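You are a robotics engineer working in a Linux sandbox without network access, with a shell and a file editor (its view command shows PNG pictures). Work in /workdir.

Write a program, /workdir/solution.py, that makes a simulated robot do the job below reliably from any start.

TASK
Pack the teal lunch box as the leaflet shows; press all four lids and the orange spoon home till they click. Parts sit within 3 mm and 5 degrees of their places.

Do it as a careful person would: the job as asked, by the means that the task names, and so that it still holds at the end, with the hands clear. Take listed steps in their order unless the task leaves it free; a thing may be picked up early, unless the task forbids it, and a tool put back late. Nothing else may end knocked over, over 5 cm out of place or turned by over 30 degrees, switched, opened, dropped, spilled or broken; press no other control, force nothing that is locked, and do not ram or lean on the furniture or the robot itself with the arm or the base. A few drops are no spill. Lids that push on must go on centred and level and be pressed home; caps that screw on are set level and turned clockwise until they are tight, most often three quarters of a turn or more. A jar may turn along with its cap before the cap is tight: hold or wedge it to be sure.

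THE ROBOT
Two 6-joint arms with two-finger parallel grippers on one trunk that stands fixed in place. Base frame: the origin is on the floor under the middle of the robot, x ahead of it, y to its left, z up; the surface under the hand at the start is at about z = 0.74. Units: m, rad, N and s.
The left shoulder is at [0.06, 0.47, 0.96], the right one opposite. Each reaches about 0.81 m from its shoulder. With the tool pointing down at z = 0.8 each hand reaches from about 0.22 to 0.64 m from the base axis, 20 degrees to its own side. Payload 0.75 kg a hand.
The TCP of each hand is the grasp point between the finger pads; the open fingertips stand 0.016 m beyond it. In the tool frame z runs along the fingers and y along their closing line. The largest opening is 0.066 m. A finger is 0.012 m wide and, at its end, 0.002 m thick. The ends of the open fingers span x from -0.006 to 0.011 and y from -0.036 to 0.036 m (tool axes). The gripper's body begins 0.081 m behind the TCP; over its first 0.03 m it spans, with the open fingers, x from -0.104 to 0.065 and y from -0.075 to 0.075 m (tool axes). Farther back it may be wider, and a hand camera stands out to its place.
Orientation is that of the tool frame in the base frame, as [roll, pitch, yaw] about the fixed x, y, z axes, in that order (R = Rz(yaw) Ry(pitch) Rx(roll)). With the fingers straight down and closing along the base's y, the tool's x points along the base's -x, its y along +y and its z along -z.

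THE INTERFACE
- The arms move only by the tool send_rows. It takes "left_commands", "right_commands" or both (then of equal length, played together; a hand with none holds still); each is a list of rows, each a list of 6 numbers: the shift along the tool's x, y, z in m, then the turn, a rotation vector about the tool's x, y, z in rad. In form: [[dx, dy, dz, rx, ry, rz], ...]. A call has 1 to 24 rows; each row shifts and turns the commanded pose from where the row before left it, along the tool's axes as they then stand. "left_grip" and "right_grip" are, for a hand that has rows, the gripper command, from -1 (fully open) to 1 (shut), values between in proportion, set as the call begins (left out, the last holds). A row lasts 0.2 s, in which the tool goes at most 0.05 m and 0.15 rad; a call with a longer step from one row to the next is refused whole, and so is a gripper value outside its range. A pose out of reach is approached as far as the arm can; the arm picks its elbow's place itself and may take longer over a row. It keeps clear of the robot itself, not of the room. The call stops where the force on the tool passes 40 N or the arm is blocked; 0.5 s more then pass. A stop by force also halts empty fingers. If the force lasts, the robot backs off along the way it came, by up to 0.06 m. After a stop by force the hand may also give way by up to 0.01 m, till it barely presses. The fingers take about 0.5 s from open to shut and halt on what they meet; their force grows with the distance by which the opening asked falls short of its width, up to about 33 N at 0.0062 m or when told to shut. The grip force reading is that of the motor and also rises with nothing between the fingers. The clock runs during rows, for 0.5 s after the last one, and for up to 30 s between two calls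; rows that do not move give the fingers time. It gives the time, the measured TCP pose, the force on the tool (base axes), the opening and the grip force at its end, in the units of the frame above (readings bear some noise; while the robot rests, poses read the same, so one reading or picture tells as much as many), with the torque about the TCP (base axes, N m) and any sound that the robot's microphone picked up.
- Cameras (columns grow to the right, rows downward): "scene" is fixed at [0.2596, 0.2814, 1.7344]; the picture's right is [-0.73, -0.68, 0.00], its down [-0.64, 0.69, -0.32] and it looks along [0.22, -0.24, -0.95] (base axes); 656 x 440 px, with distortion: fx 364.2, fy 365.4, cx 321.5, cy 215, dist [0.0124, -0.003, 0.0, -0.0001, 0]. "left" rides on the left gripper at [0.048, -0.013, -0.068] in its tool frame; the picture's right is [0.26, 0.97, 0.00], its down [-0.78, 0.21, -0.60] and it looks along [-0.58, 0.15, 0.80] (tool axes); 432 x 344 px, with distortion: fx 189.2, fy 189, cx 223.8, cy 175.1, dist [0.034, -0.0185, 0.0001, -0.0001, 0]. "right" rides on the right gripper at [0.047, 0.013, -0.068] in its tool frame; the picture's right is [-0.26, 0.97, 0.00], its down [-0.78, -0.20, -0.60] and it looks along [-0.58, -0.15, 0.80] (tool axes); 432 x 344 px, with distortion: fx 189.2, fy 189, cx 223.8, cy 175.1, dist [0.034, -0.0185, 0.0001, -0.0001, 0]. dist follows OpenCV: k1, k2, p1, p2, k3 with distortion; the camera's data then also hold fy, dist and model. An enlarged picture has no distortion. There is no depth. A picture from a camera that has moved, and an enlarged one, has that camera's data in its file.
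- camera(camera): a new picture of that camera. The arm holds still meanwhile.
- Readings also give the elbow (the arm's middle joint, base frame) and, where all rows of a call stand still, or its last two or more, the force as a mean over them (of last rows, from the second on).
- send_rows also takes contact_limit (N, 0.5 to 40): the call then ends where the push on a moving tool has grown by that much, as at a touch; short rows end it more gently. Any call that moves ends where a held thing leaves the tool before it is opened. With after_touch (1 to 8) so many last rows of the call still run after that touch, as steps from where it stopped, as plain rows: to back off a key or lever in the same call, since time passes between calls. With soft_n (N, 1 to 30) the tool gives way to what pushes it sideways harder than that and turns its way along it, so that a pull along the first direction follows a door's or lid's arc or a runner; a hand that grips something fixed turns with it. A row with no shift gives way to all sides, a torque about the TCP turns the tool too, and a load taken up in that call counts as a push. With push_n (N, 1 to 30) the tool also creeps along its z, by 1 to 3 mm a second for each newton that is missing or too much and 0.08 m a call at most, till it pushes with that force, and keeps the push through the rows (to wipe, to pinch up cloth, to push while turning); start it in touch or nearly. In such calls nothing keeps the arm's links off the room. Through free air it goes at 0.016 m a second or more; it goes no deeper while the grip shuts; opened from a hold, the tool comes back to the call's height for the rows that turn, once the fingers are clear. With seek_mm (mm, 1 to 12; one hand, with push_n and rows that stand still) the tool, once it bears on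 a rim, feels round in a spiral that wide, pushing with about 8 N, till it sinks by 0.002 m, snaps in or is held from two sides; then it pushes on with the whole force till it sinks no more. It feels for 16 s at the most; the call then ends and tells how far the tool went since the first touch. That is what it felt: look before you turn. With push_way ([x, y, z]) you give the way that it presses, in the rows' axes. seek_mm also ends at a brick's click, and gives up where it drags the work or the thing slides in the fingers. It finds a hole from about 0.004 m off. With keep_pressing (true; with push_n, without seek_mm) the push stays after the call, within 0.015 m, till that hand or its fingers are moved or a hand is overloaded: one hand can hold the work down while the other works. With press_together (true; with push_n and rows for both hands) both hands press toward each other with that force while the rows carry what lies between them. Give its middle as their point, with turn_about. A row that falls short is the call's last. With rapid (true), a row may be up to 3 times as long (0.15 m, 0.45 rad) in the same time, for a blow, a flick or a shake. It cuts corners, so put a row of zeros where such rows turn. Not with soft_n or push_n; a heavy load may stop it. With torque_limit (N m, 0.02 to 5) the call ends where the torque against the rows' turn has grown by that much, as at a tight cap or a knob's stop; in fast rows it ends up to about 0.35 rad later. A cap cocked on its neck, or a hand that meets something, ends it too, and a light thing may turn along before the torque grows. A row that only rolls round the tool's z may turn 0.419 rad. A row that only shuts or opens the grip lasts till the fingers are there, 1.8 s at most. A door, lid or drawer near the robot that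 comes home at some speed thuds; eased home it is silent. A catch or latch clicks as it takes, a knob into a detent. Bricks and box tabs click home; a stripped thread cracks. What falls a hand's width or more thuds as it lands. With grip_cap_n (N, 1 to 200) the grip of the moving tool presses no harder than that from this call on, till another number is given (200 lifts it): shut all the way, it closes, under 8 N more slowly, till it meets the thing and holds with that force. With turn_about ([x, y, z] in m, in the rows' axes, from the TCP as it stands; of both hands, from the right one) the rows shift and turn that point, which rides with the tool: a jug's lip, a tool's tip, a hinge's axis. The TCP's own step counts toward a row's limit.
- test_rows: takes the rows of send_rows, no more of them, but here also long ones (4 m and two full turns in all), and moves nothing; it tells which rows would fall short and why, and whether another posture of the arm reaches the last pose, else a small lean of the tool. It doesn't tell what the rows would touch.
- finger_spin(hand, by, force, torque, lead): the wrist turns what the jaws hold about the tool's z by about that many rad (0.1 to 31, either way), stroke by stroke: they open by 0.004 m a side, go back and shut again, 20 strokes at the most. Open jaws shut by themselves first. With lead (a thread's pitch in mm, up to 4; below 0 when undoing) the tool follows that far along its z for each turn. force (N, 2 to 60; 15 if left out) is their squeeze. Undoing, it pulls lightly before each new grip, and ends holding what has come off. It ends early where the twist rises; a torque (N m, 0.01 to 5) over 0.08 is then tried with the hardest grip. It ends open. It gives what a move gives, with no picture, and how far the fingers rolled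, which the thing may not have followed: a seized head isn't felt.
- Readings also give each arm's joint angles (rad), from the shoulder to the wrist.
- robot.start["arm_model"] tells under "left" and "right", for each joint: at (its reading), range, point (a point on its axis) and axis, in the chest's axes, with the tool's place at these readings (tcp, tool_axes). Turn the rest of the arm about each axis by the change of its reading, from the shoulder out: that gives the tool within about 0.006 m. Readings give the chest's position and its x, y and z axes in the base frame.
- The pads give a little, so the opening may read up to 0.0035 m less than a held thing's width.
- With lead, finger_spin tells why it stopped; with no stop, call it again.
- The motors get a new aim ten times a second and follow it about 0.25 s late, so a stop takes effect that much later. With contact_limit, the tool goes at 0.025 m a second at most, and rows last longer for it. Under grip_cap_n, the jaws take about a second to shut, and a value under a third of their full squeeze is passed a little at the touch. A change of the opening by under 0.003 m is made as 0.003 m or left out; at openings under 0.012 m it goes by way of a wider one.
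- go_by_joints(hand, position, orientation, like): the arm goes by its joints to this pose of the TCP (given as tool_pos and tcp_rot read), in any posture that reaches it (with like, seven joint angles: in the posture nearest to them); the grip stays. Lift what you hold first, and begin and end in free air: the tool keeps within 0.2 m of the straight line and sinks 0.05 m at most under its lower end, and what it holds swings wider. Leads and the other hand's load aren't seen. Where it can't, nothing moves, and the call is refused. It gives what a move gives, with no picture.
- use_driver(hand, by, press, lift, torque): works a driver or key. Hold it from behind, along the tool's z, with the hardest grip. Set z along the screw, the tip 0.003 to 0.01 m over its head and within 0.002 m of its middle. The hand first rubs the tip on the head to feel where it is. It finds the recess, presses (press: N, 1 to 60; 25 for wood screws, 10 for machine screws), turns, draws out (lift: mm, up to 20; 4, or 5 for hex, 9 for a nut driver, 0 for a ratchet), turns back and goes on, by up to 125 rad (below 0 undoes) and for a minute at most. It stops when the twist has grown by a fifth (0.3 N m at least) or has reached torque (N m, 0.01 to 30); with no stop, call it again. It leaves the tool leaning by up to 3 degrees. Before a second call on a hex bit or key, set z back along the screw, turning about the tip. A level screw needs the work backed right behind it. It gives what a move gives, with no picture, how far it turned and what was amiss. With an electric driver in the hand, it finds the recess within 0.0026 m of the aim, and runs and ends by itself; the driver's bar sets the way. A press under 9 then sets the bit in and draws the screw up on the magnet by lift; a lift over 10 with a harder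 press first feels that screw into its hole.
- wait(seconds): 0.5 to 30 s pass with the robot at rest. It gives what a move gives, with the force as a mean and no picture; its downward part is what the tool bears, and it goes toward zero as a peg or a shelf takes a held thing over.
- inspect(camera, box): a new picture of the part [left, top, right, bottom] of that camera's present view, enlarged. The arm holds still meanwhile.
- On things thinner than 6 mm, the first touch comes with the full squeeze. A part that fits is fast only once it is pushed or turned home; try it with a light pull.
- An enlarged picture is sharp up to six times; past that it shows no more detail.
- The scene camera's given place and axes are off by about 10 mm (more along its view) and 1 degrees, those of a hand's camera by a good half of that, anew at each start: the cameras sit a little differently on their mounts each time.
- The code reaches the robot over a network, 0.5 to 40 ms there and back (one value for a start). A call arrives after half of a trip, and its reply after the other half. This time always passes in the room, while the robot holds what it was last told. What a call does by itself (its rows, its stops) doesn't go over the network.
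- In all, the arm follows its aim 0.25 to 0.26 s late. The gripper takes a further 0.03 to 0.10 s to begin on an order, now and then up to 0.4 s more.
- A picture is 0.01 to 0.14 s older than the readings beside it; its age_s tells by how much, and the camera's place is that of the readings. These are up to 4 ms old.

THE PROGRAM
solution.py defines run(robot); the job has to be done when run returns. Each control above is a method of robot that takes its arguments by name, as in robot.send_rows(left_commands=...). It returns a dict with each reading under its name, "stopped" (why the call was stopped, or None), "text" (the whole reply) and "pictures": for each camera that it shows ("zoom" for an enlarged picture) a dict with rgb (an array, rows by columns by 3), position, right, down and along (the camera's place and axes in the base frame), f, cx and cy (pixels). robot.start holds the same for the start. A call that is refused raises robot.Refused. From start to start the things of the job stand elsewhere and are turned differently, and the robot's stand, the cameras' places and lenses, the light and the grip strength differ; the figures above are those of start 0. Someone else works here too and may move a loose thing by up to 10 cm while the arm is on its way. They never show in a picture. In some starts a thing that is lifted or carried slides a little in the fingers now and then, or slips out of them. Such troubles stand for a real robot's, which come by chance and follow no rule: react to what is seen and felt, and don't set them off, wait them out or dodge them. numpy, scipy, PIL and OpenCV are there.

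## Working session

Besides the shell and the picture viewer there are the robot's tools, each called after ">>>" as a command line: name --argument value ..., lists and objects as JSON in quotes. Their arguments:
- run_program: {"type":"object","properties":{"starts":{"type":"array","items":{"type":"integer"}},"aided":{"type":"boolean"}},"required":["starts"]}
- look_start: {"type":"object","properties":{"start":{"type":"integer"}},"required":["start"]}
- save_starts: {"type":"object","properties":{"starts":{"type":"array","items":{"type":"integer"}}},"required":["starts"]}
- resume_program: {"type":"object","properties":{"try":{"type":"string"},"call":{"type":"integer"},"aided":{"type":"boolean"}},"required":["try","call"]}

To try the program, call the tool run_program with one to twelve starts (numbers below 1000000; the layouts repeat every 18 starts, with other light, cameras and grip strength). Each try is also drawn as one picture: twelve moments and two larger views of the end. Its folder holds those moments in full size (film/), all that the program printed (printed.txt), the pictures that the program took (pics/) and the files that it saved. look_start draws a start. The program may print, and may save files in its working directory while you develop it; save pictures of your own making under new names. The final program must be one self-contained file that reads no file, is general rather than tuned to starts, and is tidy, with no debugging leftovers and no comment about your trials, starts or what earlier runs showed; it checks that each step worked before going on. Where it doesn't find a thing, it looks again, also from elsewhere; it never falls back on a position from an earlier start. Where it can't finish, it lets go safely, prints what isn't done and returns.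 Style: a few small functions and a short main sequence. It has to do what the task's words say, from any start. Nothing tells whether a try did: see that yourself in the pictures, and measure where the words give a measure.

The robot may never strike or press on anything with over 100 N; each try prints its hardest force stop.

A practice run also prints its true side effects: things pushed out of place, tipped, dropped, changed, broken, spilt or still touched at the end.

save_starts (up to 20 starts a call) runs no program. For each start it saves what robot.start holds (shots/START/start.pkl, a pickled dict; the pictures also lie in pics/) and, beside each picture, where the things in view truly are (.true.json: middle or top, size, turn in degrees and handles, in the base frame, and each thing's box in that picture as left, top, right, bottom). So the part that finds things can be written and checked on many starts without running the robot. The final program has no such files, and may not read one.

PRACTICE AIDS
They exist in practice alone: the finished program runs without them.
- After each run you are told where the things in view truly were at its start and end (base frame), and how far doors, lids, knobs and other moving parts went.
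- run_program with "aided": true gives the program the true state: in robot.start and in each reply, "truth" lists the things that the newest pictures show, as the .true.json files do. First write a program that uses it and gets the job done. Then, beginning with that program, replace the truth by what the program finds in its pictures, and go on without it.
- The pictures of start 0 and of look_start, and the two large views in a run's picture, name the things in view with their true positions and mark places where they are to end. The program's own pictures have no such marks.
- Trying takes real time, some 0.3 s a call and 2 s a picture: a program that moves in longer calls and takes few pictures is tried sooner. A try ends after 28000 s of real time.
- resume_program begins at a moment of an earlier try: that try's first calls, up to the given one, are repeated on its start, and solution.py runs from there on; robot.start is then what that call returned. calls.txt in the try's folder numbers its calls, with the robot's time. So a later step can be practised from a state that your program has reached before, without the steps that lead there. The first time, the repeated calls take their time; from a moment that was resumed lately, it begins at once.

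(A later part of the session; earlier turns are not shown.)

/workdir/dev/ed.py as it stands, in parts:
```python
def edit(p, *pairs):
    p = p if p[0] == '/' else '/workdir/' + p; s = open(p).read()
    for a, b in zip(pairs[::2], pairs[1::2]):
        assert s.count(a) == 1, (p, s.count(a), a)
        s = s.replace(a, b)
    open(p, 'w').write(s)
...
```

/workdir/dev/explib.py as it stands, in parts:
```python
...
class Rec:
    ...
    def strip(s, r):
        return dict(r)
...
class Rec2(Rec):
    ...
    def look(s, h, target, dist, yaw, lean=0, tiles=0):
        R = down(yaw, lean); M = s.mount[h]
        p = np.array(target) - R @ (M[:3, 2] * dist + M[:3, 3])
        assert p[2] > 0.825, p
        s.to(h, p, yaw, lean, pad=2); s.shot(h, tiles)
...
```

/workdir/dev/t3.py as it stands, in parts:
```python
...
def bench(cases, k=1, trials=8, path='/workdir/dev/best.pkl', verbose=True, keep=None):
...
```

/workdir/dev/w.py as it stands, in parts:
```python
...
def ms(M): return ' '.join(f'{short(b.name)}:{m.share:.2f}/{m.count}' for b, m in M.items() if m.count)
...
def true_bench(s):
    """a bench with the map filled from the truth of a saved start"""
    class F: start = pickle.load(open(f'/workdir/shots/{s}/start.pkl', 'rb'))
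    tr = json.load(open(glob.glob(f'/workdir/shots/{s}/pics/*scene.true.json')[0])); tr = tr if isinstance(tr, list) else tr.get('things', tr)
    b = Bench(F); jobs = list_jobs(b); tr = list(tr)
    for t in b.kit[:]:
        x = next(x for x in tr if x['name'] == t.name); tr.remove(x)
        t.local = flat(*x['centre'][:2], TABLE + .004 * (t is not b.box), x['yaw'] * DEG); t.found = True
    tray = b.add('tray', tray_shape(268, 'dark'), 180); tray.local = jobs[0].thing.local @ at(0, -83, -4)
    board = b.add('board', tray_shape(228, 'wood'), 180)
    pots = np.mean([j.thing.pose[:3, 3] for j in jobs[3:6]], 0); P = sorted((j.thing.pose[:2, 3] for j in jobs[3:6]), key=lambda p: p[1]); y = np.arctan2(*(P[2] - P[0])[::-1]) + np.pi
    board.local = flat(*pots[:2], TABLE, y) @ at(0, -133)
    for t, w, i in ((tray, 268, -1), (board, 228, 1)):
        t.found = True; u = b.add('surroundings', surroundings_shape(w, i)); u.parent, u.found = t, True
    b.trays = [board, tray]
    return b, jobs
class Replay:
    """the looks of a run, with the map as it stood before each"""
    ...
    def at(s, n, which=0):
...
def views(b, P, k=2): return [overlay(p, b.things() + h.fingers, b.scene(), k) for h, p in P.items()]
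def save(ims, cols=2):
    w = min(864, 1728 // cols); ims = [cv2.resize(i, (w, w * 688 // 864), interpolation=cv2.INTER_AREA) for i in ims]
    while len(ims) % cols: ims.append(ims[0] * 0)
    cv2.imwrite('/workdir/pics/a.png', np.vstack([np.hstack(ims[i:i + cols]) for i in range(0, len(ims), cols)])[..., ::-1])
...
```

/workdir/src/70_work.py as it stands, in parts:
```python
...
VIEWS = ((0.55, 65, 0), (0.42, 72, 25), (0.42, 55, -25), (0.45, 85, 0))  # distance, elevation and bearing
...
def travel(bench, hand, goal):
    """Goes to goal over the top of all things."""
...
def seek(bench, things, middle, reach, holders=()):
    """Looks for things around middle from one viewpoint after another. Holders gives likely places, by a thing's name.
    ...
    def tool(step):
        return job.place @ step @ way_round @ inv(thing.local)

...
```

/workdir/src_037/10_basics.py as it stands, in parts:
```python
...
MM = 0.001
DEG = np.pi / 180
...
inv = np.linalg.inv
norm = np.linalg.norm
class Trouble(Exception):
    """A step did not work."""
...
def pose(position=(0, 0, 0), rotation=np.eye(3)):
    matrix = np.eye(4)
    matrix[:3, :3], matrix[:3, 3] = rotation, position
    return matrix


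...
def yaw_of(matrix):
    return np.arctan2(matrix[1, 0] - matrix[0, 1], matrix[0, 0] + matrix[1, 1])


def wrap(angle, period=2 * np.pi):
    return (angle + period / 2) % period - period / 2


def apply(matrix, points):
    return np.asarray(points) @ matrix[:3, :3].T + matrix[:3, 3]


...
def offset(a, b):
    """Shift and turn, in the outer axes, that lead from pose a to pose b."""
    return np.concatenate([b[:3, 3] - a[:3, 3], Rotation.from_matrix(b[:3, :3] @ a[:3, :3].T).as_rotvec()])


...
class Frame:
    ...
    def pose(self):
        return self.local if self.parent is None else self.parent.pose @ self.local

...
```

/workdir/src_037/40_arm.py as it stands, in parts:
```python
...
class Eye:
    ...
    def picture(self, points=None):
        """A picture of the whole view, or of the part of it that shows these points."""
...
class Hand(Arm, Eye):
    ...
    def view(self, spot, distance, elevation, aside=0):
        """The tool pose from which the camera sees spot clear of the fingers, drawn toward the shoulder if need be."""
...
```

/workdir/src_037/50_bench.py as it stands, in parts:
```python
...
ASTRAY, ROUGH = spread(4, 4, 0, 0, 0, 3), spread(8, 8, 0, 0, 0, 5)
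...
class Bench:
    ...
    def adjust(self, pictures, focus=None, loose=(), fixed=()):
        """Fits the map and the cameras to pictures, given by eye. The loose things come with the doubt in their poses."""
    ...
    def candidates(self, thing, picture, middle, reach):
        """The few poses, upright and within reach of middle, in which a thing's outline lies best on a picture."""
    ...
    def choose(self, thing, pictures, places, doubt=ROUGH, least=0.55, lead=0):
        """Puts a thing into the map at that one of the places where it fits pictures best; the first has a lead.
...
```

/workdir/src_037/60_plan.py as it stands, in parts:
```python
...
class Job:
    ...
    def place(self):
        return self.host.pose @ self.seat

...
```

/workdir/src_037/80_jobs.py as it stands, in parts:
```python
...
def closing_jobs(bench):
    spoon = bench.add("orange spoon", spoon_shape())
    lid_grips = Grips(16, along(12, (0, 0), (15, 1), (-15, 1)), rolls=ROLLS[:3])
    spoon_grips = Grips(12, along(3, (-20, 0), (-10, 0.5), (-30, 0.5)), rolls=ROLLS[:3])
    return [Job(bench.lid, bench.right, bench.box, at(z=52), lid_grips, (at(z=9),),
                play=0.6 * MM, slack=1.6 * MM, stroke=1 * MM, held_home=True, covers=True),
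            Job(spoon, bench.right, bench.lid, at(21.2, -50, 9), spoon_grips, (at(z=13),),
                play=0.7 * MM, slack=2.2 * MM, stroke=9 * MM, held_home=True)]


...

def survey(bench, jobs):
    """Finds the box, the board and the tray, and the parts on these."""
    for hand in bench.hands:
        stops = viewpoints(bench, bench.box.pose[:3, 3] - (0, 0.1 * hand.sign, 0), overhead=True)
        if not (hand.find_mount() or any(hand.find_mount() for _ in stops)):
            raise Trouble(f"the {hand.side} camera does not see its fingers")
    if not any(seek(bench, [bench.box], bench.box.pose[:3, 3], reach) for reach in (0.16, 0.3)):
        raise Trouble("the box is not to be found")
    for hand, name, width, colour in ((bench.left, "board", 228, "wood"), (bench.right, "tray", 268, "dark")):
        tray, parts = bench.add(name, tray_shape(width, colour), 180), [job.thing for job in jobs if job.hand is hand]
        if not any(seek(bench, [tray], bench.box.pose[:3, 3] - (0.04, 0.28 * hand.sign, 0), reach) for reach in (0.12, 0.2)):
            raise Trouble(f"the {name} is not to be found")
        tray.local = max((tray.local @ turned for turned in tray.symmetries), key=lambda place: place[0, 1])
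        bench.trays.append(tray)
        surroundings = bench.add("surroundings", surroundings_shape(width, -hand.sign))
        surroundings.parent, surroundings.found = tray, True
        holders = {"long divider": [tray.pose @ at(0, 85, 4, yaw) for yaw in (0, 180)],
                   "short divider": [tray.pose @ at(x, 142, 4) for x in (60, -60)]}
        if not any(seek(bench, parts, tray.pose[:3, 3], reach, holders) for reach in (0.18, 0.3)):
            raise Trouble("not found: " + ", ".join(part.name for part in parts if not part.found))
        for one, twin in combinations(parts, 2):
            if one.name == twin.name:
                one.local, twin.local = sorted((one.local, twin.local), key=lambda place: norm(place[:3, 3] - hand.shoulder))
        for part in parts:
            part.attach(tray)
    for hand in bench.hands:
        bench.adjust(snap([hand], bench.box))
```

```bash
cd /workdir; ./lg 038_start129 770 917 -v | grep -v "choose_seat\|swoop travel" | cut -c1-210 | head -90
```

```text
771 swoop 3 [1.5 0.6 1.3 0.8 -0.2 -0.5] dq [0.9 -0.7 6.9]
772 swoop 1 [-1 2.5 -0.9 0.7 -0.2 -0.2] dq [-1 1.2 9]
774 swoop 2 [-0.4 -1.2 0.8 0.9 -0.1 -0.4] dq [9.7 -8.8 -3.5]
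778 swoop 4 [2.9 0.7 -0.2 0.7 -0.8 0.2] dq [-4.2 1.4 -5.1]
780 look l [-0.1 0 -0.4 0 -0.1 0] r [0.2 -0.2 0.1 0.1 0.1 0.1] tealunbox:.75/15 oraspo:.89/115
780 in hand [23.7 0.7 8.9] [-178.1 31 0.1] in box [21.1 -47.1 73.9 0.8 1 0.5] true [21.1 -46 49] yaw -1 tilt [1] map-true [0.4 -1.1 0.9]
782 swoop 2 [-0.2 0.9 2.5 0.9 0.1 -0.5] dq [6.7 1.3 7.8]
783 swoop 1 [1.3 0.7 -1 0.8 0 -0.7] dq [6 -4.6 6.1]
784 swoop 1 [-1.2 0.6 0.5 0.8 0 -0.4] dq [7.1 -4.9 4.2]
785 swoop 1 [-1 0.8 0.6 0.8 0.1 -0.3] dq [7.4 2.3 3.3]
787 look l [-0.1 -0.1 0.1 0 0 0] r [0 -0.1 0 0 -0.1 -0.1] tealunbox:.76/14 oraspo:.89/118
787 in hand [23.7 0.7 9.1] [-177.9 31.1 0.2] in box [20.7 -51.4 74.5 0.1 0.7 -0.5] true [21.7 -50.1 50] yaw -2 tilt [2] map-true [-0.8 -1.3 0.5]
789 lower False [-1.1 2.8 5.4 0.4 -0.2 0]
791 look l [-0.3 -0.1 -0.3 -0.1 0 0.1] r [-0.2 0.1 0.1 0.3 0.1 0.1] tealunbox:.78/15 oraspo:.80/103
791 in hand [23.8 0.1 9.4] [-177.8 31.1 -0.6] in box [18.3 -51 64.6 0.6 0.7 0.7] true [19.7 -49.9 40] yaw -1 tilt [1] map-true [-1.2 -1.1 0.6]
791 TROUBLE orange spoon: the orange spoon did not go down on to its seat
792 deliver orange spoon
796 look l [0 -0.7 0.6 0.1 0 0.2] r [1.4 -1 0.5 -0.1 0.1 -0.1] tealunbox:.74/13 oraspo:.87/121
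796 in hand [23.9 0.3 9.6] [-177.4 31.4 -0.5] in box [24.2 -50 100.3 0.3 -0.3 -0.8] true [24.8 -49.4 76] yaw -2 tilt [2] map-true [-0.4 -0.7 0.3]
799 swoop 3 [0.4 1.4 1.1 1.3 -0.6 0.1] dq [10.9 -8.6 -11.7]
801 look l [0 -0.1 0 0 0 0] r [-1.1 0.3 -0.5 -0.1 -0.2 0.1] tealunbox:.72/15 oraspo:.85/120
801 in hand [23.8 0.4 9.1] [-177.2 30.9 -0.2] in box [19.5 -50.6 76.5 0.7 1.6 0] true [20.8 -49 52] yaw -1 tilt [2] map-true [-0.9 -1.7 0.5]
803 swoop 2 [-0.9 -0.7 -0.6 0.3 -0.2 0] dq [-4.3 3.8 5.8]
804 swoop 1 [-1.2 0.1 -1 0.5 -0.3 0] dq [-1.3 -2 2.8]
805 swoop 1 [-0.4 -0.2 1.9 0.7 -0.4 -0.1] dq [-1.1 -2.7 2.6]
806 swoop 1 [-0.7 0.2 -1.7 0.5 -0.3 0] dq [1.1 -2 0.5]
808 look l [-0.3 -0.1 -0.2 0 0 0] r [-0.3 0.1 0.1 -0.1 0 0] tealunbox:.77/13 oraspo:.87/119
808 in hand [23.6 0.5 9.1] [-177.1 30.7 0.1] in box [20.8 -51 72.4 0.2 0.7 -0.2] true [22.8 -49.2 47] yaw -2 tilt [2] map-true [-1.7 -1.9 1.4]
809 swoop 1 [1.3 -1.4 0 0.4 -0.2 -0.5] dq [-1.9 0.8 7.4]
810 swoop 1 [0.4 1.1 0.9 0.6 -0.4 -0.2] dq [-5.1 1.2 8.5]
811 swoop 1 [-1.9 0.1 -0.6 0.4 0 0] dq [1.8 5.2 3.3]
812 swoop 1 [1.3 0.6 0.9 0.6 -0.4 -0.2] dq [-5.3 3 7.4]
814 look l [-0.2 0 -0.1 0 0 0] r [0.1 -0.1 -0.1 0 0 -0.1] tealunbox:.72/15 oraspo:.89/118
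814 in hand [23.7 0.7 9] [-177.4 30.6 0.1] in box [21.2 -49 74.8 0.2 0.6 -0.2] true [23 -47.2 50] yaw -2 tilt [2] map-true [-1.5 -1.9 0.8]
815 swoop 1 [-0.4 0.5 -0.2 0.5 0.1 -0.1] dq [1 8.3 7]
817 look l [-0.2 0 -0.1 0 0 0] r [-0.4 0.1 0 0 -0.1 0] tealunbox:.76/13 oraspo:.87/118
817 in hand [23.6 0.6 9.2] [-177.5 30.7 0.2] in box [20.8 -51.1 73.7 -0.1 0.4 -0.2] true [22.7 -50.2 49] yaw -2 tilt [3] map-true [-1.6 -1 0.7]
819 lower False [-1.3 3.2 7 0.1 0.2 0.2]
821 look l [-0.5 0 0.1 0 0 0.1] r [0 -0.1 0.3 0 0.1 -0.1] tealunbox:.77/15 oraspo:.83/106
821 in hand [23.7 0.3 9.2] [-177.5 31.1 -0.2] in box [18.6 -51.1 66.8 -0.1 -0.2 0.4] true [19.7 -49.9 42] yaw -1 tilt [3] map-true [-0.9 -1.2 0.8]
821 TROUBLE orange spoon: the orange spoon did not go down on to its seat
822 deliver orange spoon
826 look l [-0.1 -0.1 0.6 0.1 0.1 -0.1] r [0.2 -1 -0.3 0 0.1 -0.1] tealunbox:.73/13 oraspo:.84/118
826 in hand [24 0.3 9.3] [-177.2 31.4 0] in box [23.4 -49.8 100.1 -0.2 -0.3 -0.1] true [22.8 -49.2 75] yaw -1 tilt [2] map-true [0.8 -0.6 1.1]
828 swoop 2 [-1.1 0.5 -1.4 0.8 -0.3 0.1] dq [7.5 -4.7 -5.8]
830 look l [0.1 -0.1 -0.2 -0.1 0 0] r [-0.8 0.7 0.1 0.1 -0.1 0.1] tealunbox:.76/14 oraspo:.88/119
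830 in hand [23.7 0.4 9.1] [-177.1 30.9 0] in box [19.9 -52.1 74.4 0.4 1.4 0.2] true [20.6 -51 50] yaw -1 tilt [2] map-true [-0.4 -1.1 0.4]
832 swoop 2 [-0.8 -1.7 1.6 0.5 -0.4 -0.1] dq [-1.8 -1.1 1.4]
833 swoop 1 [-0.3 -1.3 -2.4 0.3 -0.4 -0.2] dq [-5.1 -4.9 4]
834 swoop 1 [-1 0 -0.1 0.5 -0.4 0.2] dq [-1.5 0.6 -0.3]
835 swoop 1 [0.1 0.8 0.9 0.5 -0.5 0] dq [-5 2.6 4.4]
837 look l [-0.1 -0.1 -0.3 0 -0.1 0] r [0.1 0 0.1 -0.1 0.1 0] tealunbox:.81/15 oraspo:.90/120
837 in hand [24.2 0.6 10.7] [-177.5 27.1 0.1] in box [20.5 -50.5 73.3 0 4.3 -0.2] true [21.8 -49.1 48] yaw -2 tilt [4] map-true [-0.7 -1.4 1.3]
839 lower False [0.2 2 10.3 1.9 0.4 0.2]
841 look l [-0.1 -0.1 -0.5 0 -0.1 0] r [0.4 0 0 0 0 0.1] tealunbox:.81/15 oraspo:.88/122
841 in hand [24.1 0.7 11] [-177.7 26.6 0.3] in box [19.4 -49.6 69.5 -0.6 2.4 0.1] true [20.9 -48 45] yaw -1 tilt [3] map-true [-1.1 -1.5 0.5]
851 press [-3.1 -6.6 -10.6 -4.1 -5.2 3.3] 0.2:5 0.1:8 -7.9:9 -8.1:14 -8.3:18 -8.5:22 -8.8:27 -9.5:30 -11.6:35 -10.8:-1
851 TROUBLE orange spoon: the orange spoon did not click
852 put_back orange spoon
852 deliver orange spoon
856 look l [1.2 -0.8 -0.1 0.1 0.5 0.1] r [2.7 -7.3 -2.1 0 0.6 0.8] oraspo:.92/112
856 in hand [22.4 0.7 10.2] [-177.4 25 1] in box [276.5 106.2 34.9 -0.9 1.6 -2.8] true [275.1 104.4 14] yaw -4 tilt [3] map-true [1.7 1.8 -3.1]
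858 swoop 2 [0.8 -1.2 0.1 0.6 -1.6 -0.3] dq [-0.5 -13.2 -1.2]
860 look l [0.1 0 0 0 0 0] r [-0.3 0 -0.1 0 -0.2 0.1] oraspo:.90/110
860 in hand [22.4 0.6 10] [-177.6 24.7 1] in box [264.1 101.3 26.3 1.5 0.9 -2.7] true [263.7 99.4 5] yaw -4 tilt [1] map-true [0.8 1.8 -2.7]
862 swoop 2 [-0.6 0.2 -0.3 0.7 -0.7 -0.4] dq [2.7 1.6 7.5]
864 look l [0.1 0 0 0 0 0] r [-0.1 0.1 0 0 -0.1 0] oraspo:.89/110
864 in hand [22.4 0.5 9.9] [-177.9 24.7 0.8] in box [261.7 100.1 25.8 0.6 0.7 -2.8] true [261.6 98.6 5] yaw -4 tilt [2] map-true [0.4 1.5 -3.2]
867 lower True [-1.1 1 0 0.1 0.7 -0.3]
869 look l [0 -0.1 0 0 0 0] r [-0.2 0.5 0.1 0 -0.2 0] oraspo:.87/86
869 in hand [22.5 0.5 9.7] [-177.8 24.8 0.8] in box [260.1 99.6 2.8 -0.5 0.1 -2.8] true [260.6 98.7 -18] yaw -4 tilt [3] map-true [-0.3 0.9 -3.2]
871 grip r 15 -> 16 0.1
873 choose_stand -> (array([378.2, 115]), -85, None) cpu 0.3
873 fetch orange spoon
873 choose_grip -> ('[-20 0 5.8] [-35 0 180]', '[-35 0 180]') cpu 0.1
874 grip r 65.9 -> 65.9 0
877 look r [-0.1 -0.3 2.8 0.4 0.5 -0.1] oraspo:.88/69
879 swoop 2 [0 1.2 0.2 0.5 -0.8 -0.1] dq [7.2 -5.9 -4.8]
880 look r [0.5 0.3 0.2 -0.1 0 -0.2] oraspo:.89/81
881 grip r 23 -> 23 0.1
883 lower True [-0.4 0.7 -0.9 0 -0.1 -0.1]
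884 grip r 0 -> 10.9 31
885 deliver orange spoon
889 look l [-0.3 0.2 0.7 -0.1 -0.3 0] r [0.1 -1.6 -0.5 0.2 -0.1 0] tealunbox:.78/14 oraspo:.76/110
889 in hand [23.8 -0.2 7.7] [-179.9 34.9 0.8] in box [19.4 -57.4 99.8 -0.4 0.1 -0.6] true [19.1 -56.9 76] yaw 0 tilt [1] map-true [0.5 -0.5 -0.2]
891 swoop 2 [1 -1 1.1 0.7 -0.7 -0.1] dq [-2.6 -3.4 -0.1]
893 look l [0 0.1 -0.1 0 0 0] r [-0.9 0.8 0.2 -0.2 -0.1 0.2] tealunbox:.74/15 oraspo:.72/97
893 in hand [23.5 0.5 6.4] [179.9 33.7 0.2] in box [22.4 -51.1 78 0.9 1.6 0.7] true [22.8 -49.2 53] yaw 0 tilt [1] map-true [-0.1 -2 1]
895 swoop 2 [1.1 -0.2 -1.5 0.3 -0.3 0.1] dq [-4.6 7.1 2.2]
896 swoop 1 [-0.2 0.1 -0.4 0.3 -0.4 0.3] dq [-6.8 6.5 2.6]
```

```bash
cd /workdir; sed -n '/def box_lid_shape/,/def tray_shape/p' src/20_shapes.py
```

```text
def box_lid_shape():
    clips = [block((30 * end, 38 * end), (-50 + 6.3 * side, -50 + 9.3 * side), (9, 17.6)) for end in (1, -1) for side in (1, -1)]
    return [Piece(slab(232, 162, 7.7, (6, 0.5), (6.5, 0), (8.5, 0), (9, 0.5)), "teal", halo=2.5),
            Line(rounded(231.4, 161.4, 7.4, 8.7), "bright"), Line(rounded(231.6, 161.6, 7.5, 6.2), "bright"),
            Piece(slab(222, 152, 4, (0, 2), (2, 0), (6, 0))), Line(rounded(220, 150, 4, 1), "any"),
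            Piece(slab(89.7, 16.1, 2.5, (9, 0), (25, 0), (26.4, 0.6), (27, 2)), "cream"),
            Piece(block((-50.4, -47), (-59, -41), (9, 16.3)), "cream")] + [Piece(clip, "cream") for clip in clips]


def spoon_shape():
    bowl = np.vstack(lathe((0, 4), (1.5, 8.2), (4, 11.7), (7.5, 14.9), (9.3, 16))) * (1.36, 1, 1) + (45.3, 0, 0)
    return [Piece(block((-66.6, 25), (-5.9, 5.9), (0.2, 9.8)), "orange"), Piece(bowl, "orange")]


def pot_shape(colour):
    return [Piece(lathe((0, 21.2), (1.2, 22.4), (39.3, 25), (40, 24.4)), colour)]


def pot_lid_shape(colour):
    return [Piece(lathe((0, 28.5), (10, 28.5), (11, 27.5)), colour)]


def burrito_shape():
    """A roll of rounded square section with flat ends. Only its upper part looks silver; the rest mirrors what is around it."""
    unit, turned = circle(1, 0)[:, [2, 0, 1]], (-1, -1, 1)
    square = np.sign(unit) * np.abs(unit) ** 0.72 * (0, 17.7, 18.2)
    rim = 0.83 * square + (49.7, 0, 18)
    half = np.vstack([square + (39.5, 0, 18), rim, (52.9, 0, 18)])
    silver = np.vstack([radius * unit + (x, 0, 21) for x, radius in ((43, 15), (48, 13), (50, 9))])
    return [Space([half, half * turned], "any"), Face([rim], "any"), Face([rim * turned], "any"),
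            Piece([silver, silver * turned], "foil")]


def ice_shape():
    return [Piece(slab(72, 20, 3, (0, 3), (0.9, 0.9), (3, 0), (42, 0), (44.1, 0.9), (45, 3)), "blue")]


def mandarin_shape():
    return [Piece(lathe(*zip((0, 2, 6, 12, 18, 25, 31, 35, 37), (12, 18, 22.6, 24.85, 25, 24.2, 21.5, 16, 10))), "orange")]


def tray_shape(width, colour):
```

```bash
cd /workdir; cat > dev/spoon.py <<'EOF'
import re,glob,sys
name=sys.argv[1]
for f in sorted(glob.glob('/workdir/runs/03[3-9]_*/log.txt')+glob.glob('/workdir/runs/04*/log.txt')):
    on=False; last=None; low=None
    for l in open(f):
        t=l.split('] ',1)[-1].strip()
        if t.startswith('deliver'): on=name in t
        if t.startswith('put_back'): on=False; skip=True
        if not on: continue
        if t.startswith('lower'): low=t
        if t.startswith('in hand'): last=t
        if (t.startswith('press') or 'did not go down' in t) and last:
            v=[float(x) for x in re.findall(r'-?\d+\.?\d*',last[last.index('in box'):])]
            if abs(v[0])>100: continue
            res='NOGO' if 'TROUBLE' in t else 'press '+' '.join(t.split(']')[-1].split()[-4:])
            print(f.split('/')[3][:13].ljust(13), 'map %5.1f %5.1f %5.1f r %4.1f %4.1f %6.1f  true %5.1f %5.1f %3.0f'%tuple(v[:9]), (low or '')[6:11], res)
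        if 'did not click' in t: print('    ^^^^ NO CLICK')
EOF
python dev/spoon.py spoon
```

```text
034_start54   map  20.4 -50.6  64.3 r  0.5 -0.8    0.3  true  20.7 -49.3  39 True  press -0.3:15 -0.4:19 -1.2:25* -1.3:4
034_start56   map  20.0 -50.0  64.1 r -0.1 -0.8    0.2  true  20.2 -50.3  39 True  press -0.3:16 -0.4:18 -1.1:23* -1.0:-1
034_start57   map  21.1 -50.1  63.7 r  0.4  0.2    1.1  true  19.9 -49.4  39 True  press -0.5:17 -0.6:20 -1.8:21* -1.3:-3
034_start58   map  19.9 -50.5  63.8 r  0.2 -0.1    0.7  true  20.4 -50.1  39 True  press -0.6:16 -0.7:19 -1.6:22* -1.5:-3
034_start59   map  20.4 -50.4  63.0 r  0.0 -0.7    0.3  true  20.9 -49.6  39 True  press -0.7:13 -0.9:17 -2.1:18* -1.9:-0
034_start61   map  21.3 -49.0  63.3 r -0.6  0.0    0.1  true  19.9 -49.4  39 True  press -0.3:16 -0.6:20 -1.5:25* -1.5:-4
034_start62   map  19.9 -51.0  63.8 r -0.2  0.0    0.3  true  19.4 -50.1  39 True  press -0.4:15 -0.6:19 -1.4:25* -1.3:-2
034_start64   map  17.7 -48.9  63.8 r -0.1 -0.5   -0.6  true  19.0 -50.0  39 True  NOGO
034_start64   map  17.9 -49.1  63.8 r -0.2 -0.1   -0.8  true  20.0 -50.2  39 True  press -0.4:12 -0.5:15 -1.8:19* -1.9:-1
034_start67   map  19.9 -50.8  63.4 r  0.9 -0.1    0.2  true  19.8 -50.3  39 True  press -0.4:16 -0.5:20 -1.3:24* -1.2:-0
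034_start71   map  21.3 -49.4  63.1 r  0.2  0.4   -0.1  true  20.3 -49.7  39 True  press -0.6:12 -0.7:15 -1.6:17* -1.7:-1
036_start73   map  20.3 -50.2  63.7 r  0.3 -0.5    0.6  true  20.5 -49.7  39 True  press -0.6:13 -0.6:18 -1.5:21* -1.4:-4
036_start88   map  21.0 -48.7  64.5 r -0.3 -0.2   -0.1  true  19.7 -49.9  40 False NOGO
036_start88   map  21.3 -48.7  63.9 r -0.1 -0.2   -0.1  true  20.6 -49.6  39 True  NOGO
036_start88   map  21.0 -48.7  64.0 r  0.4 -0.2   -0.1  true  20.6 -49.6  39 True  press -0.3:13 -0.3:15 -1.2:17* -1.5:-5
037_start100  map  18.4 -49.9  64.1 r -0.3 -0.4   -0.4  true  20.9 -49.9  39 True  press -0.2:15 -0.4:18 -1.6:25* -1.5:-5
037_start102  map  21.5 -50.5  62.2 r -0.7  0.8    0.6  true  20.0 -50.0  39 True  press -0.5:11 -0.5:17 -1.5:19* -1.3:2
037_start103  map  19.8 -50.7  64.2 r  0.2  0.8    0.3  true  20.5 -50.5  39 True  press 0.0:8 -0.1:13 -0.4:15* -0.8:-5
037_start105  map  19.9 -51.6  63.7 r  0.4  0.2   -0.7  true  19.7 -49.9  39 True  press -0.9:13 -1.1:17 -2.0:23* -1.6:-2
037_start90   map  20.4 -50.6  63.7 r -0.0 -0.8    0.2  true  20.0 -50.0  39 True  press -0.2:15 -0.4:19 -1.2:22* -1.2:-4
037_start92   map  19.0 -51.2  64.0 r  0.1 -0.1    0.3  true  20.6 -50.7  39 True  press -0.3:14 -0.4:18 -1.5:18* -1.4:-4
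037_start93   map  19.1 -50.5  64.2 r  0.5  0.2    0.3  true  19.9 -49.7  39 True  NOGO
037_start93   map  18.9 -50.5  64.6 r  0.2  0.2    0.6  true  19.9 -49.7  40 True  NOGO
037_start93   map  19.8 -50.3  64.1 r  0.6 -0.2    0.4  true  19.9 -49.7  39 True  press -0.9:15 -1.2:21 -2.1:22* -1.6:0
037_start94   map  19.7 -50.3  64.0 r  0.7  0.5    0.6  true  19.5 -49.1  39 True  press -0.9:16 -1.1:19 -1.7:24* -1.6:-2
037_start95   map  20.7 -50.2  63.5 r  0.2 -0.5    0.7  true  19.8 -50.3  39 True  press -0.6:14 -0.9:18 -1.9:23* -1.8:-3
037_start98   map  20.1 -50.8  63.2 r  0.6 -0.5   -0.2  true  19.6 -49.5  39 True  press -0.2:11 -0.3:15 -1.4:15* -1.4:-2
037_start99   map  19.7 -51.5  64.6 r  0.2  0.2   -0.1  true  19.5 -50.5  39 False press -0.4:12 -0.6:16 -1.7:18* -1.6:-0
038_start124  map  19.6 -50.4  67.1 r  0.2  0.1    0.4  true  19.3 -49.7  43 False press -4.0:13 -4.0:16 -4.9:16* -5.1:-1
038_start125  map  21.3 -49.6  63.2 r -0.1  0.1   -0.3  true  21.1 -49.4  39 True  press -0.2:14 -0.3:17 -1.2:18* -1.3:-0
038_start126  map  20.3 -49.5  70.1 r  0.4  0.7   -0.3  true  21.5 -47.9  45 False press -2.8:26 -2.8:30 -3.0:34 -2.8:1
    ^^^^ NO CLICK
038_start126  map  18.9 -51.4  64.6 r  0.1  0.2    0.1  true  20.6 -50.0  39 True  press -0.5:10 -0.6:17 -1.5:19* -1.5:1
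038_start128  map  19.5 -49.9  64.0 r  0.0 -0.5    0.6  true  19.4 -50.1  39 True  press -0.5:12 -0.5:14 -1.5:20* -1.5:1
038_start129  map  18.3 -51.0  64.6 r  0.6  0.7    0.7  true  19.7 -49.9  40 False NOGO
038_start129  map  18.6 -51.1  66.8 r -0.1 -0.2    0.4  true  19.7 -49.9  42 False NOGO
038_start129  map  19.4 -49.6  69.5 r -0.6  2.4    0.1  true  20.9 -48.0  45 False press -8.8:27 -9.5:30 -11.6:35 -10.8:-1
    ^^^^ NO CLICK
038_start129  map  19.5 -51.4  63.9 r -0.4  0.7    0.1  true  19.7 -49.9  39 True  press -0.5:12 -0.6:14 -1.3:15* -1.3:-1
038_start130  map  20.1 -49.9  63.8 r  0.3 -0.2    0.8  true  20.0 -50.2  39 True  press -0.4:16 -0.5:18 -1.4:22* -1.3:-2
038_start131  map  20.4 -50.4  63.3 r -0.6 -0.5    0.3  true  19.8 -50.3  39 True  press -1.1:14 -1.4:18 -2.3:20* -2.1:0
038_start132  map  18.9 -51.3  64.0 r  0.1 -0.1    0.0  true  20.1 -49.7  39 True  NOGO
038_start132  map  18.7 -51.0  64.0 r  0.6 -0.2    0.3  true  20.1 -49.7  39 True  NOGO
038_start132  map  19.4 -51.0  63.5 r  0.4 -0.5    0.2  true  19.4 -51.0  39 True  press -0.3:16 -0.4:18 -1.6:24* -1.4:-0
038_start133  map  21.5 -48.6  63.7 r -0.3  0.3   -0.0  true  21.7 -50.1  39 True  press -0.4:14 -0.6:19 -1.5:22* -1.5:-3
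038_start134  map  19.7 -50.9  64.0 r  0.2 -0.3    0.6  true  19.4 -50.1  39 True  press -0.4:12 -0.6:16 -1.6:19* -1.6:1
038_start135  map  18.6 -52.0  65.6 r  0.5 -0.4    0.2  true  19.8 -50.0  39 False NOGO
038_start135  map  18.6 -51.8  65.4 r  0.6 -0.1    0.3  true  19.8 -50.0  39 False NOGO
038_start135  map  18.4 -52.0  65.3 r  0.4  0.1    0.3  true  19.8 -50.0  39 False NOGO
038_start135  map  18.7 -51.8  65.0 r  0.2 -0.2   -0.2  true  19.8 -50.0  39 False press -0.2:13 -0.4:18 -1.4:22* -1.3:-3
```

```bash
cd /workdir; python dev/spoon.py "box lid" | awk '{print}' | cut -c1-140
```

```text
034_start54   map   0.1   0.2  53.3 r -0.1  0.1    0.2  true  -0.0   1.0  39 True  press -1.3:17 -1.3:20 -2.4:21* -2.6:-1
034_start56   map  -0.0  -0.3  53.0 r -0.3  0.3    0.0  true  -0.1  -1.0  38 True  press -0.5:17 -0.6:20 -1.6:25* -1.5:-3
034_start57   map   0.3  -0.2  53.3 r -0.8  0.6    0.2  true  -0.0  -0.0  38 True  press -1.0:15 -1.3:20 -2.6:25* -1.9:-2
034_start58   map  -0.1  -0.0  54.1 r -0.4  0.7    0.0  true  -1.0   0.1  39 True  press -1.0:16 -1.3:23 -2.2:27* -2.1:-2
034_start59   map  -0.3   0.0  53.6 r -0.5  0.8   -0.1  true   1.0  -1.0  40 True  press -3.1:16 -3.4:20 -4.3:21* -4.1:-1
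034_start61   map   0.3   1.1  54.5 r  0.6 -0.3    0.1  true   0.0  -0.0  39 True  press -2.5:18 -2.7:22 -4.0:26* -3.9:-3
034_start62   map  -0.5  -0.1  53.8 r -0.1  0.6    0.2  true  -1.0   0.1  38 True  press -1.2:16 -1.3:18 -2.4:20* -2.4:-1
034_start64   map  -0.0  -0.9  52.8 r  0.1 -0.1   -0.0  true  -0.2  -1.0  38 True  press -0.4:16 -0.5:19 -1.5:22* -1.5:-2
034_start67   map   1.3   0.3  52.5 r -0.6 -0.0   -0.0  true  -1.0  -0.0  38 True  press -0.2:19 0.1:20 -1.1:24* -1.0:-3
034_start71   map   0.8   1.4  54.7 r  0.5  0.0   -0.7  true   1.1   2.0  41 True  press -1.2:26 -1.4:31 -1.6:35 -1.8:-2
    ^^^^ NO CLICK
034_start71   map   0.1  -0.4  52.8 r -0.1 -0.1    0.1  true   0.0   0.0  38 True  press -0.5:19 -0.6:22 -1.6:26* -1.8:-4
036_start73   map  -1.1   0.4  54.8 r  0.2  0.9    0.6  true  -2.0  -0.1  40 True  press -2.6:15 -2.6:17 -3.8:20* -3.9:-0
036_start88   map  -0.2   0.3  53.2 r  0.1 -0.1    0.1  true  -0.0   0.0  38 True  press -0.8:13 -0.8:20 -2.1:23* -2.3:-1
037_start100  map  -0.1  -1.0  53.1 r  0.3 -0.1    0.1  true   0.0   0.0  38 True  press -0.4:15 -0.7:19 -1.7:19* -1.7:-6
037_start102  map  -0.3   0.1  53.6 r -0.1  0.1    0.0  true   0.0   0.0  38 True  press -1.1:16 -1.5:22 -1.7:19* -2.2:-5
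037_start103  map  -0.2  -0.1  53.3 r -0.5  0.6   -0.2  true  -1.0   0.1  38 True  press -0.9:14 -1.0:17 -1.9:20* -1.7:-4
037_start105  map  -0.6  -0.4  51.9 r  0.2 -0.2   -0.1  true   0.0  -0.0  38 True  press -0.5:18 -0.6:21 -1.8:28* -1.5:-5
037_start90   map   2.0   1.2  52.3 r -0.7 -0.7   -0.1  true   4.0   0.0  40 True  NOGO
037_start90   map   0.4  -0.7  52.2 r -0.4  0.2   -0.1  true   0.0   0.0  38 True  press -0.8:18 -0.9:21 -1.7:25* -1.8:1
037_start92   map  -0.2  -0.5  53.4 r -0.8  0.2   -0.0  true  -0.0   0.0  38 True  press -0.5:22 -0.6:25 -1.1:27* -1.1:-3
037_start93   map   0.1  -0.0  53.6 r  0.2  0.1    0.2  true   0.0  -0.0  39 True  press -1.9:16 -2.2:20 -3.6:24* -3.0:-3
037_start94   map  -0.5   0.4  53.9 r -0.8  0.8   -0.2  true   0.1   1.0  39 True  NOGO
037_start94   map  -0.3  -0.1  53.4 r -0.5  0.3    0.1  true   0.0  -0.0  38 True  press -0.8:14 -0.9:18 -1.9:20* -1.8:-1
037_start95   map   0.3  -0.3  53.1 r -0.6  0.5   -0.2  true   0.0  -1.0  38 True  press -0.7:14 -1.0:17 -2.2:18* -2.0:-1
037_start98   map   0.3  -0.2  52.7 r -0.6  0.6   -0.1  true  -0.0  -0.0  38 True  press -0.6:13 -0.8:19 -1.8:20* -1.8:-4
037_start99   map  -1.1  -0.3  53.6 r -0.5  0.6   -0.3  true  -1.0  -0.1  38 True  press -1.1:17 -1.3:21 -2.1:26* -2.1:-1
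038_start124  map  -0.2  -0.3  52.3 r -0.5  0.3    0.1  true   0.0   0.0  38 True  press -0.2:18 -0.3:22 -1.1:26* -1.3:-2
038_start125  map  -0.2   0.1  52.6 r  0.0  0.1   -0.5  true   0.0   0.0  38 True  press -0.4:19 -0.7:21 -1.5:27* -1.7:-3
038_start126  map  -0.1  -0.1  53.6 r -0.4  0.7   -0.4  true  -0.0   0.0  39 True  press -1.0:16 -1.0:22 -2.0:19* -2.1:-7
038_start128  map  -1.0  -0.2  53.6 r -0.4  0.7   -0.1  true  -1.0   0.1  38 True  press -1.0:18 -1.2:20 -2.2:22* -2.1:-3
038_start129  map  -0.1  -0.1  53.5 r -0.2  0.6   -0.0  true   0.0   0.0  38 True  press -1.3:18 -2.2:22 -3.6:28* -2.7:-3
038_start130  map  -0.4  -0.3  54.5 r -0.9  0.6   -0.3  true  -1.0   0.2  39 True  press -1.1:14 -1.2:18 -2.4:24* -2.1:-4
038_start131  map  -0.7  -0.3  52.8 r -0.1  0.3   -0.1  true   0.0   0.0  38 True  press -1.8:16 -2.1:18 -3.1:22* -2.8:-3
038_start132  map  -1.5   2.5  56.3 r  0.8  0.5   -0.5  true  -1.3   1.8  42 False NOGO
038_start132  map  -0.5  -0.2  52.9 r -0.5  0.2   -0.1  true  -1.0  -0.1  38 True  press -0.5:18 -0.7:21 -1.5:26* -1.3:-0
038_start133  map   0.6   0.9  52.7 r -0.0  0.0   -0.0  true   0.0  -0.0  38 True  press -0.8:15 -0.9:20 -2.3:24* -2.4:-1
038_start134  map  -0.6  -0.5  53.8 r -1.0  0.6   -0.2  true  -0.0   0.0  38 True  NOGO
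038_start134  map  -0.3   0.3  53.3 r -0.3  0.7    0.1  true  -0.0   0.0  38 True  press -1.0:13 -1.1:18 -2.1:23* -2.0:-1
038_start135  map  -0.7   0.0  52.5 r -0.5  0.2   -0.0  true  -1.0  -0.2  38 True  press -0.9:18 -0.7:21 -1.7:23* -1.7:-2
```

```bash
cd /workdir; cat > dev/traycheck.py <<'EOF'
from w import *
import gc
for d in sorted(glob.glob('/workdir/runs/03[478]_*'))[int(sys.argv[1])::2]:
    run = d.split('/')[-1]
    try: R = Replay(run)
    except Exception as e: print(run, e); continue
    out = []
    for name, side in (('board', 'left'), ('tray', 'right')):
        for k, e in enumerate(R.S):
            st = e[-1]
            if name in st['names'] and list(e[2]) == [side] and st['names'][-1] == 'surroundings' and st['names'][-2] == name:
                which = [x for x in R.S if x[0] == e[0]].index(e) if False else [id(x) for x in R.S if x[0] == e[0]].index(id(e))
                b, jobs, P, focus, loose = R.at(e[0], which)
                tray = b.kit[-2]; b.kit.pop(); hand, = P
                if hand.tool.pose[2, 3] < 1.0 or norm(hand.view(tray.pose[:3,3], *VIEWS[0])[:3,3] - hand.tool.pose[:3,3]) > 0.08: continue
                m = b.adjust(P)[tray]; before = tray.local
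                n = b.choose(tray, P, [tray.local] + b.candidates(tray, P[hand], tray.pose[:3, 3], 0.12))
                o = offset(before, tray.local)
                out.append(f'{name} {m.share:.2f}/{m.count} -> {n} {tray.clarity:.2f} d {o[0]/MM:.0f} {o[1]/MM:.0f} {wrap(o[5], np.pi)/DEG:.0f}')
                break
    print(run, ' | '.join(out), flush=True)
    del R; gc.collect()
EOF
(PYTHONPATH=dev timeout 550 python dev/traycheck.py 0 > /tmp/t0.txt 2>&1 &  PYTHONPATH=dev timeout 550 python dev/traycheck.py 1 > /tmp/t1.txt 2>&1; wait); cat /tmp/t0.txt /tmp/t1.txt | sort
```

```text
    from sheet import load, pic, mosaic, sheet
    from sheet import load, pic, mosaic, sheet
    from w import *
    from w import *
    import pickle, numpy as np, cv2
    import pickle, numpy as np, cv2
  File "/workdir/dev/sheet.py", line 1, in <module>
  File "/workdir/dev/sheet.py", line 1, in <module>
  File "/workdir/dev/traycheck.py", line 1, in <module>
  File "/workdir/dev/traycheck.py", line 1, in <module>
  File "/workdir/dev/w.py", line 4, in <module>
  File "/workdir/dev/w.py", line 4, in <module>
ModuleNotFoundError: No module named 'cv2'
ModuleNotFoundError: No module named 'cv2'
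Traceback (most recent call last):
Traceback (most recent call last):
```

```bash
cd /workdir; cat p; for k in 0 1; do (sed "s/int(sys.argv\[1\])/$k/" dev/traycheck.py | timeout 550 ./p > /tmp/t$k.txt 2>&1) & done; wait; cat /tmp/t0.txt /tmp/t1.txt | sort
```

```text
#!/bin/bash
# runs python from stdin with dev/v.py loaded; removes the old picture first
cd /workdir; rm -f pics/a.png; { echo "import sys; sys.path.insert(0,'/workdir/dev')"; cat; } > /tmp/a$$.py; OMP_NUM_THREADS=1 python3 /tmp/a$$.py; rm /tmp/a$$.py
034_start54 board 0.76/86 -> 1 0.78 d -0 -0 -0 | tray 0.88/89 -> 2 0.90 d 4 1 -0
034_start55 board 0.70/87 -> 1 0.70 d -0 0 0 | tray 0.93/88 -> 1 0.93 d -0 0 -0
034_start56 board 0.83/85 -> 1 0.84 d -0 -1 -0 | tray 0.92/88 -> 1 0.93 d 0 -0 -0
034_start57 board 0.80/91 -> 1 0.81 d -0 -0 -0 | tray 0.93/88 -> 1 0.93 d -0 0 -0
034_start58 board 0.74/90 -> 1 0.72 d 0 -0 -0 | tray 0.89/87 -> 1 0.89 d -0 0 -0
034_start59 board 0.76/87 -> 1 0.74 d -0 -0 -0 | tray 0.91/91 -> 1 0.91 d 0 -0 -0
034_start61 board 0.84/87 -> 1 0.82 d -0 -0 0 | tray 0.87/89 -> 2 0.90 d 4 0 -0
034_start62 board 0.81/95 -> 1 0.81 d -0 -0 0 | tray 0.93/86 -> 1 0.93 d 0 0 0
034_start64 board 0.76/87 -> 1 0.77 d -0 -0 0 | tray 0.89/91 -> 2 0.91 d 4 -0 -0
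034_start67 board 0.79/92 -> 1 0.79 d -0 0 -0 | tray 0.94/89 -> 1 0.94 d 0 -0 0
034_start70 board 0.85/83 -> 1 0.85 d -0 0 0 | tray 0.92/87 -> 1 0.92 d -0 0 0
034_start71 board 0.83/89 -> 2 0.84 d -0 -0 0 | tray 0.94/85 -> 1 0.94 d 0 -0 -0
037_start100 board 0.76/86 -> 2 0.74 d -0 -0 -0 | tray 0.94/89 -> 1 0.94 d -0 0 -0
037_start102 board 0.82/86 -> 1 0.83 d -0 -0 0 | tray 0.96/88 -> 1 0.96 d -0 0 0
037_start103 board 0.79/93 -> 1 0.82 d -0 0 -0 | tray 0.94/89 -> 1 0.94 d -0 -0 -0
037_start105 board 0.78/87 -> 1 0.78 d -0 -0 0 | tray 0.95/87 -> 1 0.95 d -0 -0 -0
037_start90 board 0.87/87 -> 1 0.86 d -0 -0 -0 | tray 0.89/89 -> 1 0.90 d 0 -0 0
037_start92 board 0.81/85 -> 1 0.81 d -0 0 0 | tray 0.93/88 -> 1 0.93 d -0 0 0
037_start93 board 0.74/88 -> 1 0.74 d -0 0 0 | tray 0.93/87 -> 1 0.93 d -0 0 -0
037_start94 board 0.75/91 -> 1 0.76 d -0 0 -0 | tray 0.93/86 -> 1 0.93 d -0 0 0
037_start95 board 0.77/86 -> 1 0.77 d -0 -0 0 | tray 0.92/89 -> 1 0.92 d -0 0 0
037_start97 board 0.77/86 -> 1 0.77 d -0 -0 -0 | tray 0.93/92 -> 1 0.93 d -0 0 -0
037_start98 board 0.75/93 -> 2 0.77 d -0 -0 -0 | tray 0.94/82 -> 1 0.93 d 0 -0 0
037_start99 board 0.74/87 -> 1 0.73 d 0 0 0 | tray 0.96/89 -> 1 0.96 d -0 0 0
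038_start124 board 0.79/88 -> 1 0.79 d -0 0 0 | tray 0.93/85 -> 1 0.93 d -0 0 -0
038_start125 board 0.83/89 -> 1 0.84 d -0 -0 0 | tray 0.93/87 -> 1 0.93 d -0 0 -0
038_start126 board 0.74/86 -> 1 0.74 d -0 -0 0 | tray 0.90/93 -> 1 0.91 d -0 -0 0
038_start127 board 0.77/86 -> 3 0.77 d 0 0 -0 | tray 0.60/76 -> 2 0.70 d 39 -37 90
038_start128 board 0.74/87 -> 1 0.74 d -0 0 -0 | tray 0.92/85 -> 1 0.92 d -0 0 -0
038_start129 board 0.81/89 -> 1 0.81 d -0 0 -0 | tray 0.92/88 -> 1 0.92 d -0 0 -0
038_start130 board 0.76/88 -> 1 0.74 d -0 0 -0 | tray 0.91/87 -> 1 0.91 d -0 0 -0
038_start131 board 0.80/88 -> 1 0.80 d -0 0 -0 | tray 0.91/93 -> 1 0.91 d -0 0 0
038_start132 board 0.79/88 -> 1 0.78 d -0 -0 0 | tray 0.92/89 -> 1 0.92 d -0 0 -0
038_start133 board 0.76/86 -> 1 0.76 d -0 0 -0 | tray 0.88/88 -> 1 0.87 d -0 0 0
038_start134 board 0.78/94 -> 1 0.79 d -1 0 0 | tray 0.94/84 -> 1 0.93 d -0 0 -0
038_start135 board 0.81/85 -> 1 0.84 d 0 0 0 | tray 0.96/88 -> 1 0.95 d -0 0 0
```

```bash
cd /workdir; ./p <<'EOF'
from ed import *
edit('src/80_jobs.py', '''def survey(bench, jobs):
''', '''def find_tray(bench, hand, tray):
    """Finds a tray on a hand's side of the box. An arm may hide much of it from above, so the hand takes a second look."""
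    if not any(seek(bench, [tray], bench.box.pose[:3, 3] - (0.04, 0.28 * hand.sign, 0), reach) for reach in (0.12, 0.2)):
        raise Trouble(f"the {tray.name} is not to be found")
    travel(bench, hand, hand.view(tray.pose[:3, 3], *VIEWS[0]))
    pictures = {hand: hand.picture()}
    bench.adjust(pictures)
    if bench.choose(tray, pictures, [tray.local] + bench.candidates(tray, pictures[hand], tray.pose[:3, 3], 0.12), lead=5) > 1:
        bench.adjust(pictures, loose={tray: ROUGH})
    tray.local = max((tray.local @ turned for turned in tray.symmetries), key=lambda place: place[0, 1])


def survey(bench, jobs):
''', '''        if not any(seek(bench, [tray], bench.box.pose[:3, 3] - (0.04, 0.28 * hand.sign, 0), reach) for reach in (0.12, 0.2)):
            raise Trouble(f"the {name} is not to be found")
        tray.local = max((tray.local @ turned for turned in tray.symmetries), key=lambda place: place[0, 1])
        bench.trays.append(tray)
''', '''        find_tray(bench, hand, tray)
        bench.trays.append(tray)
''', "play=0.7 * MM, slack=2.2 * MM, stroke=9 * MM, held_home=True)]", "play=0.7 * MM, slack=4 * MM, stroke=2.5 * MM, held_home=True)]")
EOF
./p <<'EOF'
from w import *
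R = Replay('038_start127')
b, jobs, P, focus, loose = R.at(24, 0)
tray = b.kit[-2]; b.kit.pop(); hand, = P
print(ms(b.adjust(P)))
print(b.choose(tray, P, [tray.local] + b.candidates(tray, P[hand], tray.pose[:3, 3], 0.12), lead=5), tray.clarity)
print(ms(b.adjust(P, loose={tray: ROUGH})))
print(tray.pose[:3,3], yaw_of(tray.pose)/DEG, b.box.pose[:3,3], apply(inv(b.box.pose), tray.pose[:3,3]))
save(views(b,P),1)
EOF
grep -n "stroke" src/*.py
```

```text
tealunbox:0.85/56 greguapot:0.67/11 boa:0.50/4 tra:0.59/76
2 0.6976744186046512
tealunbox:0.85/56 greguapot:0.67/11 boa:0.50/4 tra:0.69/82
[ 0.4  -0.31  0.74] 91.6745925257554 [ 0.47 -0.01  0.74] [ 0.3  -0.05  0.  ]
src/60_plan.py:41:    stroke: float = 0  # how far it has to be pressed till it clicks
src/60_plan.py:64:        return self.stroke > 0 and self.hand.robot.clicks > self.clicks
src/60_plan.py:68:        return aside < slack + self.leeway and height < self.stroke + (7 if self.soft else 3.5) * MM and tilt < 6 * DEG
src/70_work.py:264:    most = (job.drop if job.soft and free else rise) + job.stroke + 4.5 * MM
src/70_work.py:286:    job.settle(job.stroke * (not job.clicked()))
src/70_work.py:313:    if not job.stroke:
src/70_work.py:333:    plain = dict(gates=(at(z=22),), slack=4.5 * MM, sway=0, stroke=0, held_home=False, covers=False)
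src/70_work.py:361:        bench.choose(thing, snap(bench.hands, job.host), [raised(job.seat, job.stroke)], RELEASED, 0.65)
src/80_jobs.py:35:        jobs.append(Job(lid, bench.left, pot, at(z=32), grips, (at(z=24),), play=0.8 * MM, stroke=4 * MM))
src/80_jobs.py:56:                play=0.6 * MM, slack=1.6 * MM, stroke=1 * MM, held_home=True, covers=True),
src/80_jobs.py:58:                play=0.7 * MM, slack=4 * MM, stroke=2.5 * MM, held_home=True)]
```

View /workdir/pics/a.png

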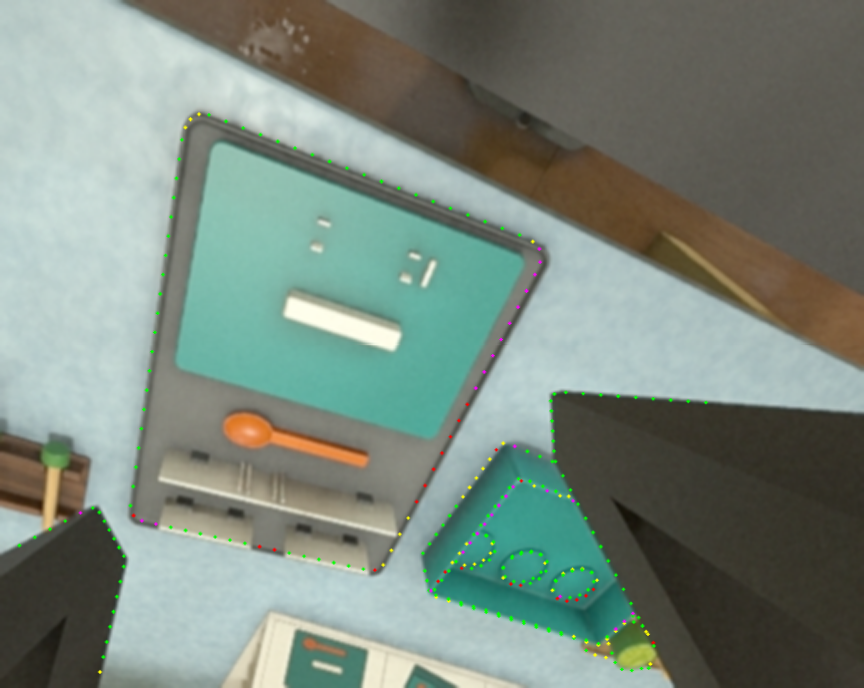

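```bash
cd /workdir; ./mk dev/none.py; cp -r src src_039; python3 -c "import ast;ast.parse(open('solution.py').read())"; awk 'length>132' src/*.py
```

```text
(no output)
```

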